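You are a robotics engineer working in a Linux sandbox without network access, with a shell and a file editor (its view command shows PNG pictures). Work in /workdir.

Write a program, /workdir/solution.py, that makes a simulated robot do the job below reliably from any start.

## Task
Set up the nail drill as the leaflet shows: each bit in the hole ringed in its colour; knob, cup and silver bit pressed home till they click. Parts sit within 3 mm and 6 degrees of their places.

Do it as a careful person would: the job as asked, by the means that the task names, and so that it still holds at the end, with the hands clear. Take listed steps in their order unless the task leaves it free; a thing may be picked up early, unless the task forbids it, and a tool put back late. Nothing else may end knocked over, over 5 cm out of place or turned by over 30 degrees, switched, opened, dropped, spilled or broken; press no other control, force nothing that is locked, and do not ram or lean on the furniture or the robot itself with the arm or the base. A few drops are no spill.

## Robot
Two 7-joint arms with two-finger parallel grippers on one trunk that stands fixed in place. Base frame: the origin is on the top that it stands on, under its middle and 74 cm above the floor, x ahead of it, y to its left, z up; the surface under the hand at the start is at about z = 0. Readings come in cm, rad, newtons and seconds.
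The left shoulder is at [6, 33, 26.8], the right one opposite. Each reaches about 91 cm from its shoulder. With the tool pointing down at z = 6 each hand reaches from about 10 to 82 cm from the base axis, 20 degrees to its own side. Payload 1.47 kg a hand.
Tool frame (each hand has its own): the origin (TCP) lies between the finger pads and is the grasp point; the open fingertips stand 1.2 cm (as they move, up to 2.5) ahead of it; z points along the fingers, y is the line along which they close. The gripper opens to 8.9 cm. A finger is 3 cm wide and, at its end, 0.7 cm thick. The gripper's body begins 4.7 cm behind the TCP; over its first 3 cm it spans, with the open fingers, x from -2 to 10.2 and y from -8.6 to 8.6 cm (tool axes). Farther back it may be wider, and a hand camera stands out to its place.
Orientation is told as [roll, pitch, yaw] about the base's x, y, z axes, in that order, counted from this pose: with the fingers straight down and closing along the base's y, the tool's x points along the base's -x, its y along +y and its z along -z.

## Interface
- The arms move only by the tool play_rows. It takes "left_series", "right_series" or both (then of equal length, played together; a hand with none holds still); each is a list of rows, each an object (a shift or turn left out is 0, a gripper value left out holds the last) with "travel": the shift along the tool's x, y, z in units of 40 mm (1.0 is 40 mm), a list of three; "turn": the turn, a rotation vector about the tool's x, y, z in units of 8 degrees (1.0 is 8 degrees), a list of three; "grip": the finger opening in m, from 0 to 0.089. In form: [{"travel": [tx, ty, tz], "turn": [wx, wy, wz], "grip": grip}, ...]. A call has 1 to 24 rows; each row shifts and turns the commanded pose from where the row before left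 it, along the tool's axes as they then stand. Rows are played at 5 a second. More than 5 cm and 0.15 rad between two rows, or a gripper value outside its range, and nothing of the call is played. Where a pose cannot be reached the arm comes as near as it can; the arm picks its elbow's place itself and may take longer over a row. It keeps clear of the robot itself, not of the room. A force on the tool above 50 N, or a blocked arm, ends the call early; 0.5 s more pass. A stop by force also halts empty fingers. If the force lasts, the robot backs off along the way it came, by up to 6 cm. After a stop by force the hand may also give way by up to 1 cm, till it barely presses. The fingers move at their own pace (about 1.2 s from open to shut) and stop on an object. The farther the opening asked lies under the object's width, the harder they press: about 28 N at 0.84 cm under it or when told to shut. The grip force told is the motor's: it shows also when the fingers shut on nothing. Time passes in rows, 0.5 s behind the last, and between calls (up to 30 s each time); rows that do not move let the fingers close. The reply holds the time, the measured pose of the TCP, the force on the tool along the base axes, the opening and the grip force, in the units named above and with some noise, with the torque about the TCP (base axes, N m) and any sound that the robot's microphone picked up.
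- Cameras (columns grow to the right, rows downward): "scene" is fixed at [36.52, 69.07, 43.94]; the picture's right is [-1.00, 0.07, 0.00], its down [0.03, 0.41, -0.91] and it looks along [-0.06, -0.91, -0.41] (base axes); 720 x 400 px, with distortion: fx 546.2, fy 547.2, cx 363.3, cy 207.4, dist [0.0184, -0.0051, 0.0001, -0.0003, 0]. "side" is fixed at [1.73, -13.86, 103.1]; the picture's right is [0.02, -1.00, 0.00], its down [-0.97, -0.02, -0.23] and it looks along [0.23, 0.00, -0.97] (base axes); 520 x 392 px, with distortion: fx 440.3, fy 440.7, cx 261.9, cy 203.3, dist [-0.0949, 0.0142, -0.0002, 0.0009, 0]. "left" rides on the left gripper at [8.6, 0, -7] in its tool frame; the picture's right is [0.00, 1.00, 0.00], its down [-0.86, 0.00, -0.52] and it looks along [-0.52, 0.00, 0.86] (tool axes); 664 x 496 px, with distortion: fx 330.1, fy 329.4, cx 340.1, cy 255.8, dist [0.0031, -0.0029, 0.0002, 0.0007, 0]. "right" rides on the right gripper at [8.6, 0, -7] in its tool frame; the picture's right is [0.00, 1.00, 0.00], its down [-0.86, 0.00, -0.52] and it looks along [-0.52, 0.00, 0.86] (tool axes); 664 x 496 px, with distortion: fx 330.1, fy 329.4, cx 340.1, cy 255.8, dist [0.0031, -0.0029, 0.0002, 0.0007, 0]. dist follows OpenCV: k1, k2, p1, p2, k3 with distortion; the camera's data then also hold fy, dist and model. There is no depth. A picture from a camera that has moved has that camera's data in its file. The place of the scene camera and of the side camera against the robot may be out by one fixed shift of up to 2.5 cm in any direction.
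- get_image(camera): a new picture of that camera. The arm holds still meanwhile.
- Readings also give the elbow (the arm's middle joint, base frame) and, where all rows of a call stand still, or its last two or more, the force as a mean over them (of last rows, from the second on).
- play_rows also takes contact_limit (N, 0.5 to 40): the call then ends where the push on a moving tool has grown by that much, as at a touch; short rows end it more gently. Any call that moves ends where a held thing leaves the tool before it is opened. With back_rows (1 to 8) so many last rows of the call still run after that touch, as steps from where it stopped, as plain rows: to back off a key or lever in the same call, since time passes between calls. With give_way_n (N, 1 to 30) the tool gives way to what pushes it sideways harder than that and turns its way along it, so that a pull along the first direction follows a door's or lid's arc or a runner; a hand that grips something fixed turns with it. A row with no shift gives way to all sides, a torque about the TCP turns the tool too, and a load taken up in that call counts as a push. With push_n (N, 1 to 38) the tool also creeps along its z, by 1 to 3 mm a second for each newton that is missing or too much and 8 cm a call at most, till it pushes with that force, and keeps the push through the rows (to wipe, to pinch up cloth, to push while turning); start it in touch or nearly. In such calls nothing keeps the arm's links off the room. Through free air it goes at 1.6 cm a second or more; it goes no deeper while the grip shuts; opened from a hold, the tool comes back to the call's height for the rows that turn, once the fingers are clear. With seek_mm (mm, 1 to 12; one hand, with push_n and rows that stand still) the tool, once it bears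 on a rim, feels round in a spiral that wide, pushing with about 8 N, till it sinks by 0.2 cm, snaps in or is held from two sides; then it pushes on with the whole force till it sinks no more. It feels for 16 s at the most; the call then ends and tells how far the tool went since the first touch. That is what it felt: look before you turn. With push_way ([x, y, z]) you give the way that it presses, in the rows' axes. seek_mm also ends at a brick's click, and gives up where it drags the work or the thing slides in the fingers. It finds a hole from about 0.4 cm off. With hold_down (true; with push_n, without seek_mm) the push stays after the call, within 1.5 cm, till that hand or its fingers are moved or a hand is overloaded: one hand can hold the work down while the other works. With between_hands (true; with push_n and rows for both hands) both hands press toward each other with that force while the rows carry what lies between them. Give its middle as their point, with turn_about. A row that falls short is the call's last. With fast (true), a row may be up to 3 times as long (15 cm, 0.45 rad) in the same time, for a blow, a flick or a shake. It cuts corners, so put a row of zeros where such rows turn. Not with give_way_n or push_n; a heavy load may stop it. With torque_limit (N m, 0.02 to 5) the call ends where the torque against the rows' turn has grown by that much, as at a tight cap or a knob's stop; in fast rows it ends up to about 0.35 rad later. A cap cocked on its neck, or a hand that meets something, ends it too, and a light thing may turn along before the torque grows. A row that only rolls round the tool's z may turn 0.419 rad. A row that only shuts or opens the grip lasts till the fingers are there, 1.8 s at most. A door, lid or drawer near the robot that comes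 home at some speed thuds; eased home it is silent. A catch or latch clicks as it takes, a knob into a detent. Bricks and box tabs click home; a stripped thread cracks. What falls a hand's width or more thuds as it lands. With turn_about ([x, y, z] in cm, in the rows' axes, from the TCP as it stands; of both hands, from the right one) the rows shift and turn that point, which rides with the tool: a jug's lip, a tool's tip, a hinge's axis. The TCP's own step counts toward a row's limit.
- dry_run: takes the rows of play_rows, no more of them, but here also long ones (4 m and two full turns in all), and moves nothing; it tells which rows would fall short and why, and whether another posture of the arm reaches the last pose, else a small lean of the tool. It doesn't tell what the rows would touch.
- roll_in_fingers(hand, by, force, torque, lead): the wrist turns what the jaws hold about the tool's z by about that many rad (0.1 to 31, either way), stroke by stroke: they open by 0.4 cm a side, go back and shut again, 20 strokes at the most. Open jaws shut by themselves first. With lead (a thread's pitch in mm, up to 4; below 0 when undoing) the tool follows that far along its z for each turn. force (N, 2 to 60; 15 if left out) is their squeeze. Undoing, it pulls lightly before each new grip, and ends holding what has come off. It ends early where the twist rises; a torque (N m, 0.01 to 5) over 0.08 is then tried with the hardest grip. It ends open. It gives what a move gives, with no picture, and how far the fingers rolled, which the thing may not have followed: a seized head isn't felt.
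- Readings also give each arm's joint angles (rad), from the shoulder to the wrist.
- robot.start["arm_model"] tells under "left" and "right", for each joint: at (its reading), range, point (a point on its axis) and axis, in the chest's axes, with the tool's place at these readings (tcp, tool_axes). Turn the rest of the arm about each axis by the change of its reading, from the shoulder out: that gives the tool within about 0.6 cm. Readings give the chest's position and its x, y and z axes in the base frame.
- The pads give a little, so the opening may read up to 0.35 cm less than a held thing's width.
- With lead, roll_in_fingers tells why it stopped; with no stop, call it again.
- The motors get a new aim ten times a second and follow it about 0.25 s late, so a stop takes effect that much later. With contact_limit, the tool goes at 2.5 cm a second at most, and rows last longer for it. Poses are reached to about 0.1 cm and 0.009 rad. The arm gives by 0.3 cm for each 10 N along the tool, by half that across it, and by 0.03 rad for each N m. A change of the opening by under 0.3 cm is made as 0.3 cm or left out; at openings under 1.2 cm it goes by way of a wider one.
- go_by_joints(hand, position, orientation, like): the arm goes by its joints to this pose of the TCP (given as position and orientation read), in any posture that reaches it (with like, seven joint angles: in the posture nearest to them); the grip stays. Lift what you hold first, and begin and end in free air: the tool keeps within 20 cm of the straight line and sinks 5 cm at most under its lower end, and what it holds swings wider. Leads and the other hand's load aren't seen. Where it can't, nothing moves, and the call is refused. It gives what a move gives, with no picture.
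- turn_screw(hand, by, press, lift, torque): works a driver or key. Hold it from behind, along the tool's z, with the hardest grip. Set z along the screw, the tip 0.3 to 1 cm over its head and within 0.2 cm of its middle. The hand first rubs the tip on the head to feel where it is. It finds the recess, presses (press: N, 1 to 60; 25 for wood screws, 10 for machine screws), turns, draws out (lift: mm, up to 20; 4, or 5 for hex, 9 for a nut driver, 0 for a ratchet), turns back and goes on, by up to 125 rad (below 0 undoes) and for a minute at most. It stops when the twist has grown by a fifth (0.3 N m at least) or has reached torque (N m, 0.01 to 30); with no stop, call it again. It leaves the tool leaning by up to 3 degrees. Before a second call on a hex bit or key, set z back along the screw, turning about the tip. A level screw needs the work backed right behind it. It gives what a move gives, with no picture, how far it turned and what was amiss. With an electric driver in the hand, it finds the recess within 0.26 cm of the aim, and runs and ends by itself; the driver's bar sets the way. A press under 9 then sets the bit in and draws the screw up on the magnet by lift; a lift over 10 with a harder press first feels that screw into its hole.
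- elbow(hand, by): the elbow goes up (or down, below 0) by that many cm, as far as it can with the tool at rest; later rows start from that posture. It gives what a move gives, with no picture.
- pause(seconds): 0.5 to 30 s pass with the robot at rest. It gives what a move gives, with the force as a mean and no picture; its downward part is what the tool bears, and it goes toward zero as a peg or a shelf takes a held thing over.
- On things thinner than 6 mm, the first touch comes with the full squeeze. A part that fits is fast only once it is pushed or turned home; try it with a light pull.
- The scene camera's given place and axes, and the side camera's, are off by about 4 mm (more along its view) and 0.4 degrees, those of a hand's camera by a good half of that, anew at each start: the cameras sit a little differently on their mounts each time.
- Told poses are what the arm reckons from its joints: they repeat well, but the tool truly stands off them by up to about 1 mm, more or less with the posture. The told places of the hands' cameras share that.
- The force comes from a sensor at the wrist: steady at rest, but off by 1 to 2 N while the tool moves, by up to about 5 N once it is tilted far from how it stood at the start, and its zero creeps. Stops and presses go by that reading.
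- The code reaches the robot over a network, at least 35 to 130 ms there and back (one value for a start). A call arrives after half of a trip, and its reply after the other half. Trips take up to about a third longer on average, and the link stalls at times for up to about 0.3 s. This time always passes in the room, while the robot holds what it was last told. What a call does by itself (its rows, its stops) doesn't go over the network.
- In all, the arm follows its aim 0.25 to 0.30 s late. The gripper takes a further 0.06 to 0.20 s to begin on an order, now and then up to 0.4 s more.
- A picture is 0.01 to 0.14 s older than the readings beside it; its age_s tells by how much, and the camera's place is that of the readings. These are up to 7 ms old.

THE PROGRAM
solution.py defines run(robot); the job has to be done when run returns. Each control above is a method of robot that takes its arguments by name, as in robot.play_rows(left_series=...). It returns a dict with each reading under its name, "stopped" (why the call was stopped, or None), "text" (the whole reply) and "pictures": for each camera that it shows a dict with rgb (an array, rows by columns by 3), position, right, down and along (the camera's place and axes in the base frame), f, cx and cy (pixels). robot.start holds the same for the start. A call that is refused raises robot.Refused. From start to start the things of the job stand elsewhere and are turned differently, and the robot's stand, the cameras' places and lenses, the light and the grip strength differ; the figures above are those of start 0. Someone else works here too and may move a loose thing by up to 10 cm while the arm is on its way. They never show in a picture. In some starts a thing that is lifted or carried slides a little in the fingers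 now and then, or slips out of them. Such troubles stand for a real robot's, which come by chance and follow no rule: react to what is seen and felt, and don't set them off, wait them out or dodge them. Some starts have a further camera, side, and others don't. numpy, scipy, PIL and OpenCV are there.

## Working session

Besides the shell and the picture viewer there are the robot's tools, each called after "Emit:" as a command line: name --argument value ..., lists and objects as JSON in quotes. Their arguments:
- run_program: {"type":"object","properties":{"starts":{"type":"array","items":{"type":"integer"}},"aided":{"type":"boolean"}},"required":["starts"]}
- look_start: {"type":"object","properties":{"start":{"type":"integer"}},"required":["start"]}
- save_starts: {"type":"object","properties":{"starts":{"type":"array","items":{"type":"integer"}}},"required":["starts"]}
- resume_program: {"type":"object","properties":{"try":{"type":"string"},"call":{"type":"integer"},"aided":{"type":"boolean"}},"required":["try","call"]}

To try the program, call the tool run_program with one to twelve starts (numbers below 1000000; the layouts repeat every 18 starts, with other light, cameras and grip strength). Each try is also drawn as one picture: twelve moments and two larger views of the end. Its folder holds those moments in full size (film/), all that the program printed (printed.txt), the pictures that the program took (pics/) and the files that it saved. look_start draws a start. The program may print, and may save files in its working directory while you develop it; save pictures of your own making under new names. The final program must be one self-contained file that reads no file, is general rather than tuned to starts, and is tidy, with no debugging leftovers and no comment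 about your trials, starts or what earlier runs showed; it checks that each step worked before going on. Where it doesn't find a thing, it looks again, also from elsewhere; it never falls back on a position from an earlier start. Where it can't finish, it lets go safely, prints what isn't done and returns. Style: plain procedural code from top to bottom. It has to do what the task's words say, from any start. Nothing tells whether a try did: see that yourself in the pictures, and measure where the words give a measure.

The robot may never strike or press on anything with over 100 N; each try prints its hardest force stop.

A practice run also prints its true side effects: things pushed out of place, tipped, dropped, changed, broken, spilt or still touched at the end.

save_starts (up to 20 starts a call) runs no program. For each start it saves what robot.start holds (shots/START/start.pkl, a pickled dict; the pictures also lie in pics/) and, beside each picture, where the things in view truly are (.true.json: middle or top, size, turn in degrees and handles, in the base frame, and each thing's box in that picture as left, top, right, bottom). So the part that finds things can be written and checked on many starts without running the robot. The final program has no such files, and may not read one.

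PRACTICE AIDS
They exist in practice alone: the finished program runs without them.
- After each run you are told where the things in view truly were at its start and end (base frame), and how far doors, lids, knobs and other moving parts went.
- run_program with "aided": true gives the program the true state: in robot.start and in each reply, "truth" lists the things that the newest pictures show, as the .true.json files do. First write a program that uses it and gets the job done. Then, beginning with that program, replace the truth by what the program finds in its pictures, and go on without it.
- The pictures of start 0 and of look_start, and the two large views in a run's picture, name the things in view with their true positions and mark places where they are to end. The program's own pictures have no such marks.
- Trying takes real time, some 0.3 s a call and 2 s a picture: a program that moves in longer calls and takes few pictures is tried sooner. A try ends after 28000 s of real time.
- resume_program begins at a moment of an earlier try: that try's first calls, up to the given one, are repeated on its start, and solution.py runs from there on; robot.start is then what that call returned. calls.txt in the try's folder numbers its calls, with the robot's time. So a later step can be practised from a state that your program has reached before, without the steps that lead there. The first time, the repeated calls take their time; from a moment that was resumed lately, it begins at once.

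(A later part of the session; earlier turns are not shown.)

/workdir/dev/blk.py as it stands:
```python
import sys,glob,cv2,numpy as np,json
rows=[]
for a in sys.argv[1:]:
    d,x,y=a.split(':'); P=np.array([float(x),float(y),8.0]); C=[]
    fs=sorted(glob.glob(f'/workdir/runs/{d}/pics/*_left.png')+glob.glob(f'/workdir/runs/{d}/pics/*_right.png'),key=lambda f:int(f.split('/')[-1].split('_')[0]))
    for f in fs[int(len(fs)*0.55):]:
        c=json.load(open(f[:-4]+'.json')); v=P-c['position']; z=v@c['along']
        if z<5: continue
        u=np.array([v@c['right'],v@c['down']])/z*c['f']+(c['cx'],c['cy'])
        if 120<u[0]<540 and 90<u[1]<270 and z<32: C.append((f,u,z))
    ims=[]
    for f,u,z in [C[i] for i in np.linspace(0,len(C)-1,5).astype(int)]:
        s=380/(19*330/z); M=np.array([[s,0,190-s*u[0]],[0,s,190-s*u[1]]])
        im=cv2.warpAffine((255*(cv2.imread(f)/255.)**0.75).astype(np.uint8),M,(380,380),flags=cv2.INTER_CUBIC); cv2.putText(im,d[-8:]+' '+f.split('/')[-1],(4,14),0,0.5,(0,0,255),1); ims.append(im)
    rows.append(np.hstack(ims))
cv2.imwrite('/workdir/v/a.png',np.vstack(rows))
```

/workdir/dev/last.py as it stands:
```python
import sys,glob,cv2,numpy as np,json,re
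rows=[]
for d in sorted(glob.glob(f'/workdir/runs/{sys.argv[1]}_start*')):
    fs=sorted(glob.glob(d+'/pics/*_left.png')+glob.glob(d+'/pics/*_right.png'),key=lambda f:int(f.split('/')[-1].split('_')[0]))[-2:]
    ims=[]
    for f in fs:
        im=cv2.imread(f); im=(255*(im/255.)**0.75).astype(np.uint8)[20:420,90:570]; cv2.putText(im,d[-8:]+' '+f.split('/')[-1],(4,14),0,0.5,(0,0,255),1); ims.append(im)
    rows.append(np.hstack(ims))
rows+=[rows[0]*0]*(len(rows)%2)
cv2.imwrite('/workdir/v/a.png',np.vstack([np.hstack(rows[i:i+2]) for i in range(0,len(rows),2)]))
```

View /workdir/v/b.png

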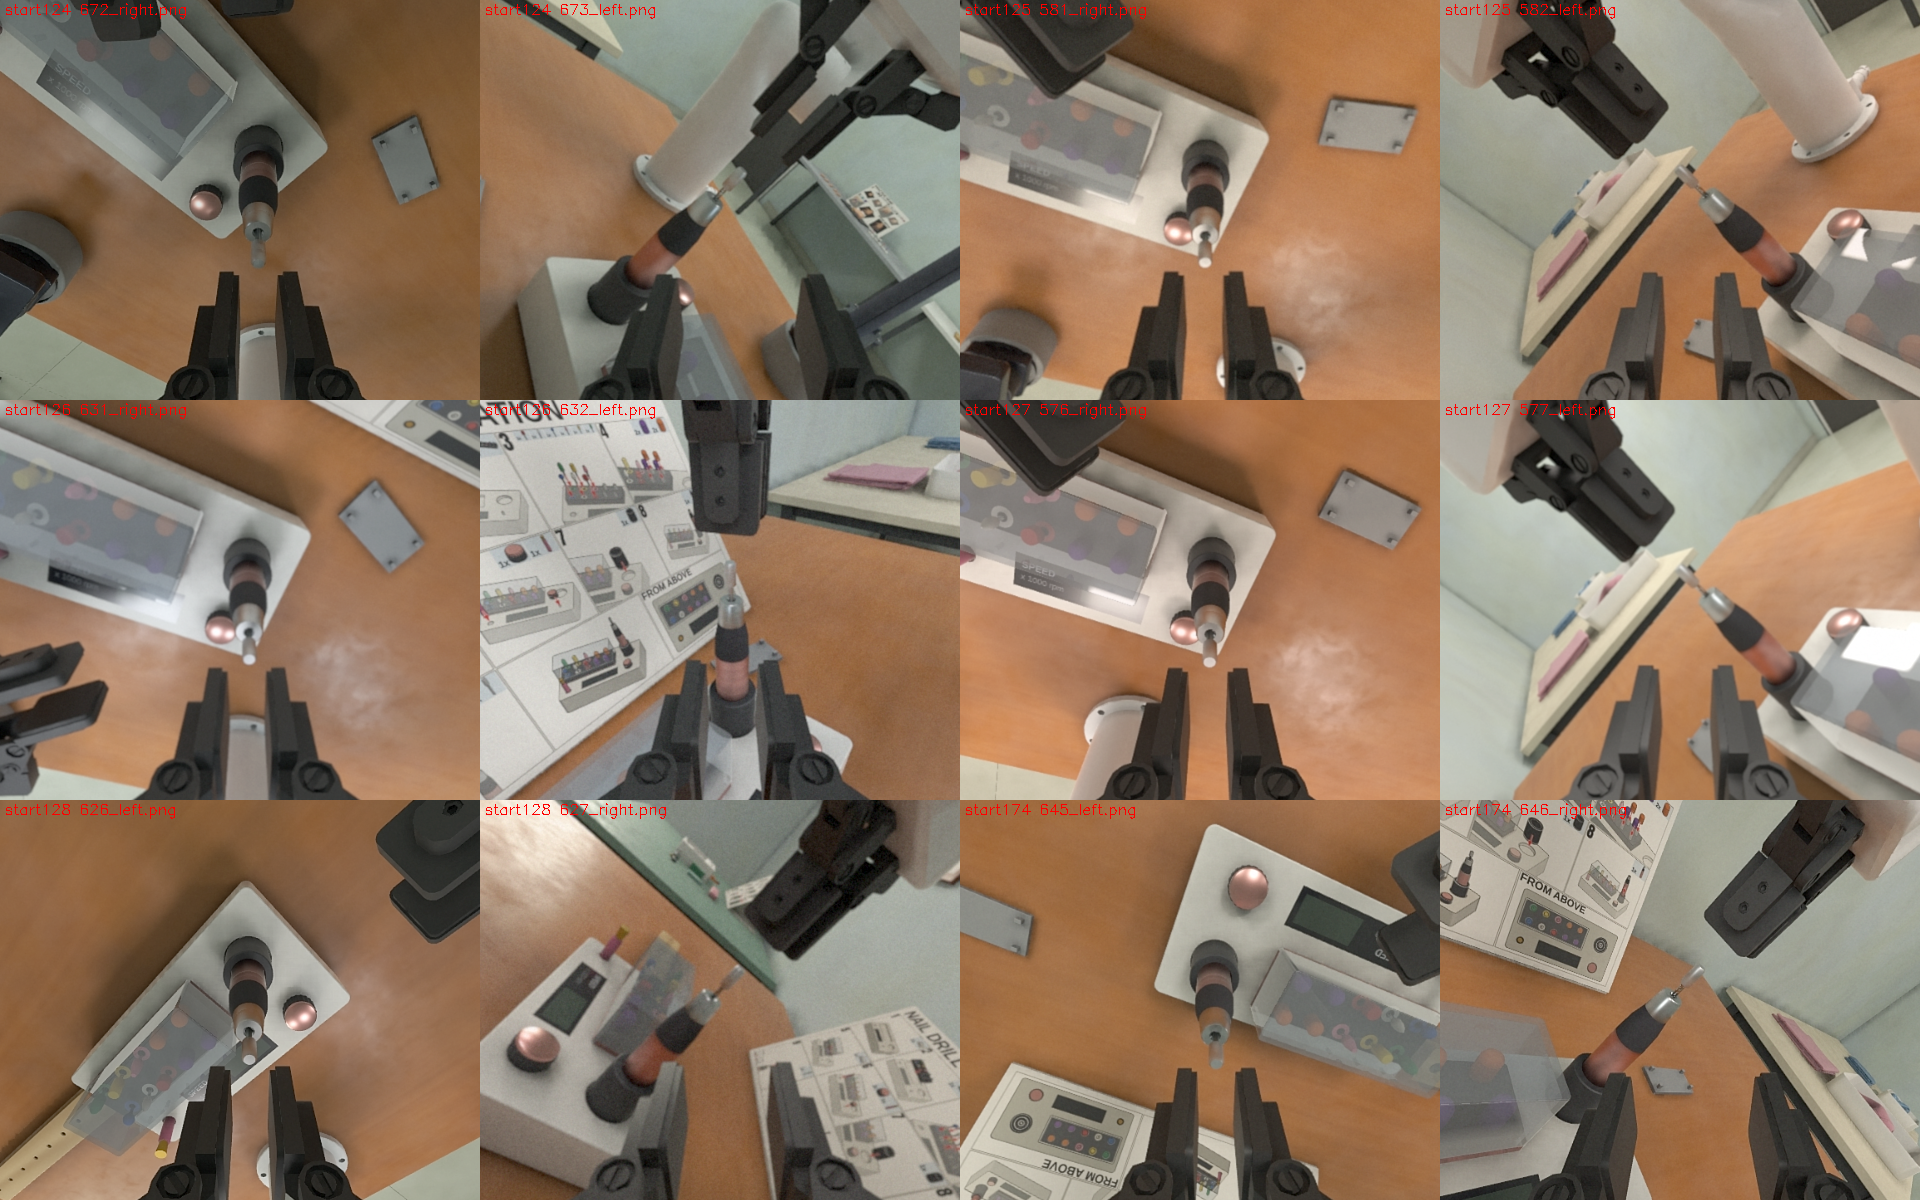

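View /workdir/v/a.png

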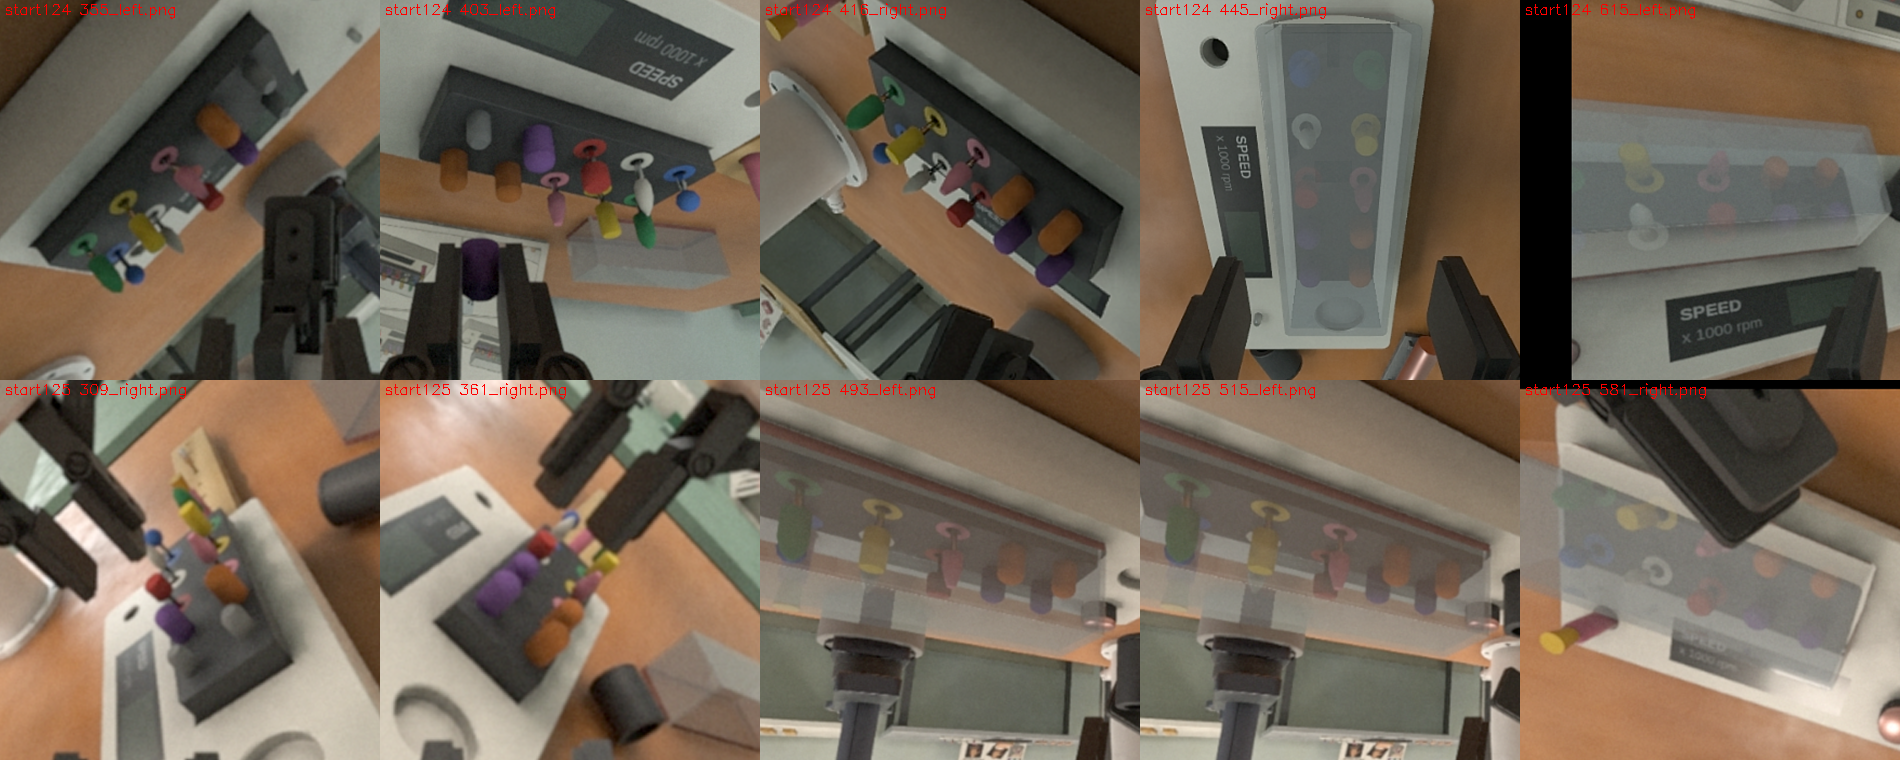

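Emit:
run_program --starts '[192,129,130,131,132,133]'

```text
start 192: the program ran to its end; ended at 1085 s after 633 calls; force stops 0; side effects: none; picture: runs/044_start192/film.png
truly, at the start (base frame, cm): bit block middle [30.8, 24.3, 1.7], turned 64.0 degrees; green bullet bit middle [26.5, 5.2, 3.0], turned -177.0 degrees; yellow barrel bit middle [16.9, 4.7, 2.8], turned -177.0 degrees; pink cone bit middle [32.9, 5.6, 2.8], turned -177.0 degrees; blue ball bit middle [20.5, -5.7, 0.4], turned 43.0 degrees; white flame bit middle [29.7, 5.4, 2.8], turned -177.0 degrees; red drum bit middle [14.3, -5.2, 0.6], turned 53.0 degrees; wire brush middle [36.0, 5.7, 3.7], turned -177.0 degrees; orange sanding sleeve middle [69.3, 10.1, 1.0], turned 86.0 degrees; orange sanding sleeve middle [67.2, -23.8, 1.0], turned 92.0 degrees; purple sanding sleeve middle [58.4, 19.3, 1.0], turned -110.0 degrees; purple sanding sleeve middle [49.1, -10.6, 1.0], turned 94.0 degrees; clear hood middle [40.9, -23.4, 2.8], turned -12.0 degrees; drill handpiece middle [85.0, 7.9, 1.8], turned 88.0 degrees; speed knob middle [47.6, 14.2, 0.9], turned 119.0 degrees; charging cup middle [77.7, 15.4, 1.8], turned 176.0 degrees
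truly, at the end (base frame, cm): bit block middle [51.2, 2.2, 6.1], turned -1.0 degrees; green bullet bit middle [45.5, 3.8, 7.3], turned -152.0 degrees; yellow barrel bit middle [48.4, 3.6, 7.1], turned 132.0 degrees; pink cone bit middle [51.1, 3.7, 7.1], turned -136.0 degrees; blue ball bit middle [45.4, 0.7, 6.8], turned -158.0 degrees; white flame bit middle [48.2, 0.8, 7.1], turned 157.0 degrees; red drum bit middle [51.2, 0.7, 6.8], turned 173.0 degrees; wire brush middle [44.9, -3.7, 6.3], turned 145.0 degrees; orange sanding sleeve middle [57.0, 3.6, 7.4], turned 10.0 degrees; orange sanding sleeve middle [54.1, 3.7, 7.4], turned 122.0 degrees; purple sanding sleeve middle [54.1, 0.6, 7.4], turned -4.0 degrees; purple sanding sleeve middle [57.0, 0.6, 7.4], turned 125.0 degrees; clear hood middle [51.2, 2.1, 7.8], turned -1.0 degrees; drill handpiece middle [63.5, 2.4, 10.6], turned 101.0 degrees; speed knob middle [63.4, -3.8, 5.9], turned -172.0 degrees; charging cup middle [63.5, 2.4, 6.4], turned -55.0 degrees
stopped with the hood: stopped in row 6 (right hand): the held thing left the tool; the commanded pose is now the measured one
the left arm was stopped on its way: stopped (left hand): the held thing left the tool; the commanded pose is now the measured one
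the cup has to be taken anew
the handpiece has to be taken anew
The nail drill is set up.

start 129: the program ran to its end; ended at 936 s after 573 calls; force stops 0; side effects: none; picture: runs/044_start129/film.png
truly, at the start (base frame, cm): bit block middle [19.0, 50.8, 1.7], turned -137.0 degrees; green bullet bit middle [31.9, 57.9, 3.0], turned 83.0 degrees; yellow barrel bit middle [33.1, 67.4, 2.8], turned 83.0 degrees; pink cone bit middle [31.2, 51.5, 2.8], turned 83.0 degrees; blue ball bit middle [49.8, 28.2, 0.4], turned -81.0 degrees; white flame bit middle [31.5, 54.7, 2.8], turned 83.0 degrees; red drum bit middle [49.8, 36.1, 0.6], turned 77.0 degrees; wire brush middle [30.8, 48.5, 3.7], turned 83.0 degrees; orange sanding sleeve middle [42.2, 0.9, 1.0], turned 25.0 degrees; orange sanding sleeve middle [36.5, -14.8, 1.0], turned -168.0 degrees; purple sanding sleeve middle [47.2, -9.1, 1.0], turned -87.0 degrees; purple sanding sleeve middle [31.9, 7.8, 1.0], turned 8.0 degrees; clear hood middle [50.5, 59.6, 2.8], turned -161.0 degrees; drill handpiece middle [31.4, -1.8, 1.8], turned -5.0 degrees; speed knob middle [18.6, 9.2, 0.9], turned 169.0 degrees; charging cup middle [8.6, 3.0, 1.8], turned 24.0 degrees
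truly, at the end (base frame, cm): bit block middle [32.5, 28.8, 6.1], turned -90.0 degrees; green bullet bit middle [34.1, 34.5, 7.3], turned 158.0 degrees; yellow barrel bit middle [34.0, 31.8, 7.1], turned 14.0 degrees; pink cone bit middle [34.1, 28.8, 7.1], turned -24.0 degrees; blue ball bit middle [31.1, 34.6, 6.8], turned -69.0 degrees; white flame bit middle [31.1, 31.7, 7.1], turned 0.0 degrees; red drum bit middle [31.1, 28.8, 6.8], turned -162.0 degrees; wire brush middle [26.5, 35.0, 6.3], turned 168.0 degrees; orange sanding sleeve middle [34.1, 25.9, 7.4], turned 36.0 degrees; orange sanding sleeve middle [34.1, 23.1, 7.4], turned -157.0 degrees; purple sanding sleeve middle [31.1, 26.0, 7.4], turned -30.0 degrees; purple sanding sleeve middle [31.0, 23.1, 7.4], turned 6.0 degrees; clear hood middle [32.6, 28.8, 7.8], turned 90.0 degrees; drill handpiece middle [32.8, 16.5, 10.6], turned 168.0 degrees; speed knob middle [26.7, 16.5, 5.9], turned 112.0 degrees; charging cup middle [32.9, 16.5, 6.4], turned -101.0 degrees
the red bit has to be taken anew
the cup has to be taken anew
The nail drill is set up.

start 130: the program ran to its end; ended at 907 s after 533 calls; force stops 0; side effects: none; picture: runs/044_start130/film.png
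truly, at the start (base frame, cm): bit block middle [18.0, 13.1, 1.7], turned -90.0 degrees; green bullet bit middle [34.5, 13.3, 3.0], turned 90.0 degrees; yellow barrel bit middle [34.5, 22.9, 2.8], turned 90.0 degrees; pink cone bit middle [34.5, 6.9, 2.8], turned 90.0 degrees; blue ball bit middle [10.6, -10.9, 0.4], turned 88.0 degrees; white flame bit middle [34.5, 10.1, 2.8], turned 90.0 degrees; red drum bit middle [28.9, 25.6, 0.6], turned 100.0 degrees; wire brush middle [34.5, 3.8, 3.7], turned 90.0 degrees; orange sanding sleeve middle [22.4, -50.8, 1.0], turned 59.0 degrees; orange sanding sleeve middle [15.2, -19.3, 1.0], turned 12.0 degrees; purple sanding sleeve middle [43.8, -31.1, 1.0], turned -147.0 degrees; purple sanding sleeve middle [17.8, -12.5, 1.0], turned 12.0 degrees; clear hood middle [48.1, 19.1, 2.8], turned -160.0 degrees; drill handpiece middle [38.1, -42.6, 1.8], turned 26.0 degrees; speed knob middle [40.1, 6.4, 0.9], turned -81.0 degrees; charging cup middle [43.4, -19.0, 1.8], turned -90.0 degrees
truly, at the end (base frame, cm): bit block middle [32.2, -11.6, 6.1], turned -91.0 degrees; yellow barrel bit middle [33.7, -8.8, 7.1], turned 88.0 degrees; pink cone bit middle [33.6, -11.8, 7.1], turned 44.0 degrees; white flame bit middle [30.7, -8.7, 7.1], turned 64.0 degrees; red drum bit middle [30.6, -11.7, 6.8], turned -82.0 degrees; wire brush middle [26.3, -5.4, 6.3], turned 66.0 degrees; orange sanding sleeve middle [33.5, -17.4, 7.4], turned -113.0 degrees; orange sanding sleeve middle [33.6, -14.6, 7.4], turned 14.0 degrees; purple sanding sleeve middle [30.6, -14.5, 7.4], turned -161.0 degrees; purple sanding sleeve middle [30.5, -17.4, 7.4], turned 143.0 degrees; clear hood middle [32.2, -11.6, 7.8], turned 89.0 degrees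; drill handpiece middle [32.2, -24.0, 10.6], turned -148.0 degrees; speed knob middle [26.0, -23.8, 5.9], turned -123.0 degrees; charging cup middle [32.2, -24.0, 6.4], turned -46.0 degrees; silver carbide bit middle [32.2, -24.0, 17.0], turned 41.0 degrees; handpiece rest middle [37.4, -41.3, 0.7], turned -64.0 degrees
The nail drill is set up.

start 131: the program ran to its end; ended at 1029 s after 576 calls; force stops 0; side effects: none; picture: runs/044_start131/film.png
truly, at the start (base frame, cm): bit block middle [7.2, 19.2, 1.7], turned -53.0 degrees; green bullet bit middle [35.2, 32.2, 3.0], turned 97.0 degrees; yellow barrel bit middle [34.1, 41.8, 2.8], turned 97.0 degrees; pink cone bit middle [36.0, 25.9, 2.8], turned 97.0 degrees; blue ball bit middle [34.5, 47.9, 0.4], turned -55.0 degrees; white flame bit middle [35.6, 29.0, 2.8], turned 97.0 degrees; red drum bit middle [45.5, 4.7, 0.6], turned -8.0 degrees; wire brush middle [36.3, 22.8, 3.7], turned 97.0 degrees; orange sanding sleeve middle [17.3, -37.2, 1.0], turned 114.0 degrees; orange sanding sleeve middle [25.0, -20.3, 1.0], turned 117.0 degrees; purple sanding sleeve middle [28.7, -19.5, 1.0], turned 25.0 degrees; clear hood middle [51.6, 27.1, 2.8], turned -9.0 degrees; drill handpiece middle [36.9, -21.2, 1.8], turned 30.0 degrees; speed knob middle [26.4, -32.1, 0.9], turned -163.0 degrees; charging cup middle [16.5, 3.1, 1.8], turned 29.0 degrees; silver carbide bit middle [34.8, 35.4, 2.7], turned 97.0 degrees
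truly, at the end (base frame, cm): bit block middle [32.5, 3.8, 6.1], turned -90.0 degrees; green bullet bit middle [33.9, 9.5, 7.2], turned 180.0 degrees; yellow barrel bit middle [34.1, 6.7, 7.1], turned 3.0 degrees; pink cone bit middle [34.1, 3.9, 7.1], turned 45.0 degrees; blue ball bit middle [31.0, 9.6, 6.8], turned 82.0 degrees; white flame bit middle [31.1, 6.6, 7.1], turned 111.0 degrees; red drum bit middle [31.0, 3.9, 6.8], turned 98.0 degrees; wire brush middle [26.5, 10.0, 6.3], turned 113.0 degrees; orange sanding sleeve middle [34.1, -1.9, 7.4], turned -162.0 degrees; orange sanding sleeve middle [34.0, 1.0, 7.4], turned -108.0 degrees; purple sanding sleeve middle [31.1, -1.9, 7.4], turned -47.0 degrees; purple sanding sleeve middle [31.1, 0.9, 7.4], turned 74.0 degrees; clear hood middle [32.6, 3.9, 7.8], turned -90.0 degrees; drill handpiece middle [32.9, -8.5, 10.6], turned -124.0 degrees; speed knob middle [26.7, -8.5, 5.9], turned -77.0 degrees; charging cup middle [32.9, -8.5, 6.4], turned -54.0 degrees
the blue bit has to be taken anew
the cup has to be taken anew
The nail drill is set up.

start 132: the program ran to its end; ended at 1131 s after 631 calls; force stops 0; side effects: none; picture: runs/044_start132/film.png
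truly, at the start (base frame, cm): bit block middle [9.5, 15.7, 1.7], turned 81.0 degrees; green bullet bit middle [38.1, 12.1, 3.0], turned 88.0 degrees; yellow barrel bit middle [38.4, 21.7, 2.8], turned 88.0 degrees; pink cone bit middle [37.9, 5.7, 2.8], turned 88.0 degrees; blue ball bit middle [19.4, 25.0, 0.4], turned -156.0 degrees; white flame bit middle [38.0, 8.9, 2.8], turned 88.0 degrees; red drum bit middle [27.1, 9.4, 0.6], turned -153.0 degrees; wire brush middle [37.8, 2.6, 3.7], turned 88.0 degrees; orange sanding sleeve middle [36.3, -32.9, 1.0], turned 61.0 degrees; orange sanding sleeve middle [15.7, -28.2, 1.0], turned -157.0 degrees; purple sanding sleeve middle [25.4, -30.9, 1.0], turned 70.0 degrees; purple sanding sleeve middle [29.6, -31.9, 1.0], turned 52.0 degrees; clear hood middle [47.2, -0.4, 2.8], turned 96.0 degrees; drill handpiece middle [30.5, -41.8, 1.8], turned -11.0 degrees; speed knob middle [18.4, -8.5, 0.9], turned 46.0 degrees; charging cup middle [17.0, -21.6, 1.8], turned 146.0 degrees
truly, at the end (base frame, cm): bit block middle [32.6, -11.3, 6.1], turned -90.0 degrees; green bullet bit middle [34.1, -5.6, 7.3], turned 162.0 degrees; yellow barrel bit middle [34.1, -8.3, 7.1], turned 0.0 degrees; pink cone bit middle [34.2, -11.2, 7.1], turned 126.0 degrees; blue ball bit middle [31.2, -5.5, 6.8], turned 54.0 degrees; red drum bit middle [31.0, -11.3, 6.8], turned -13.0 degrees; wire brush middle [26.5, -5.1, 6.3], turned 112.0 degrees; orange sanding sleeve middle [34.1, -17.0, 7.4], turned 144.0 degrees; orange sanding sleeve middle [34.1, -14.1, 7.4], turned 98.0 degrees; purple sanding sleeve middle [31.1, -17.1, 7.4], turned 106.0 degrees; purple sanding sleeve middle [31.0, -14.2, 7.4], turned 107.0 degrees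; clear hood middle [32.6, -11.2, 7.8], turned 90.0 degrees; drill handpiece middle [32.9, -23.5, 10.6], turned -147.0 degrees; speed knob middle [26.7, -23.6, 5.9], turned 103.0 degrees; charging cup middle [32.9, -23.6, 6.4], turned -43.0 degrees; silver carbide bit middle [32.9, -23.5, 17.0], turned 41.0 degrees
the blue bit has to be taken anew
the orange sleeve 2 does not go in
The nail drill is set up.

start 133: the program ran to its end; ended at 898 s after 530 calls; force stops 0; side effects: none; picture: runs/044_start133/film.png
truly, at the start (base frame, cm): bit block middle [13.3, 10.7, 1.7], turned -37.0 degrees; green bullet bit middle [34.6, 20.6, 3.0], turned 87.0 degrees; yellow barrel bit middle [35.1, 30.2, 2.8], turned 87.0 degrees; pink cone bit middle [34.2, 14.2, 2.8], turned 87.0 degrees; blue ball bit middle [44.5, 7.8, 0.4], turned -93.0 degrees; white flame bit middle [34.4, 17.4, 2.8], turned 87.0 degrees; red drum bit middle [21.8, 24.0, 0.6], turned -3.0 degrees; wire brush middle [34.1, 11.1, 3.7], turned 87.0 degrees; orange sanding sleeve middle [46.5, -8.3, 1.0], turned 86.0 degrees; orange sanding sleeve middle [17.2, -10.7, 1.0], turned 168.0 degrees; purple sanding sleeve middle [33.2, -26.8, 1.0], turned 6.0 degrees; purple sanding sleeve middle [27.3, -26.2, 1.0], turned -31.0 degrees; clear hood middle [48.4, 29.8, 2.8], turned 40.0 degrees; drill handpiece middle [44.8, -23.1, 1.8], turned -3.0 degrees; speed knob middle [42.0, -12.4, 0.9], turned 77.0 degrees; charging cup middle [39.7, -35.1, 1.8], turned 146.0 degrees
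truly, at the end (base frame, cm): bit block middle [32.5, -1.3, 6.1], turned -90.0 degrees; green bullet bit middle [34.1, 4.4, 7.3], turned -159.0 degrees; yellow barrel bit middle [34.1, 1.6, 7.1], turned 112.0 degrees; pink cone bit middle [34.0, -1.4, 7.1], turned 44.0 degrees; blue ball bit middle [31.0, 4.4, 6.8], turned -69.0 degrees; white flame bit middle [31.1, 1.6, 7.1], turned 88.0 degrees; red drum bit middle [31.0, -1.4, 6.8], turned 90.0 degrees; wire brush middle [26.6, 4.9, 6.3], turned -46.0 degrees; orange sanding sleeve middle [34.0, -7.2, 7.4], turned 81.0 degrees; orange sanding sleeve middle [34.0, -4.3, 7.4], turned -68.0 degrees; purple sanding sleeve middle [31.0, -7.1, 7.4], turned 10.0 degrees; purple sanding sleeve middle [31.0, -4.3, 7.4], turned -18.0 degrees; clear hood middle [32.5, -1.3, 7.8], turned -90.0 degrees; drill handpiece middle [32.8, -13.7, 10.6], turned -124.0 degrees; speed knob middle [26.6, -13.6, 5.9], turned 37.0 degrees; charging cup middle [32.8, -13.7, 6.4], turned -86.0 degrees
The nail drill is set up.
```

```bash
cd /workdir; python dev/last.py 044; cp v/a.png v/b.png; python dev/blk.py 044_start130:32.2:-11.6 044_start132:32.6:-11.3; cmp solution.py bak/final2.py && echo same
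```

```text
same
```

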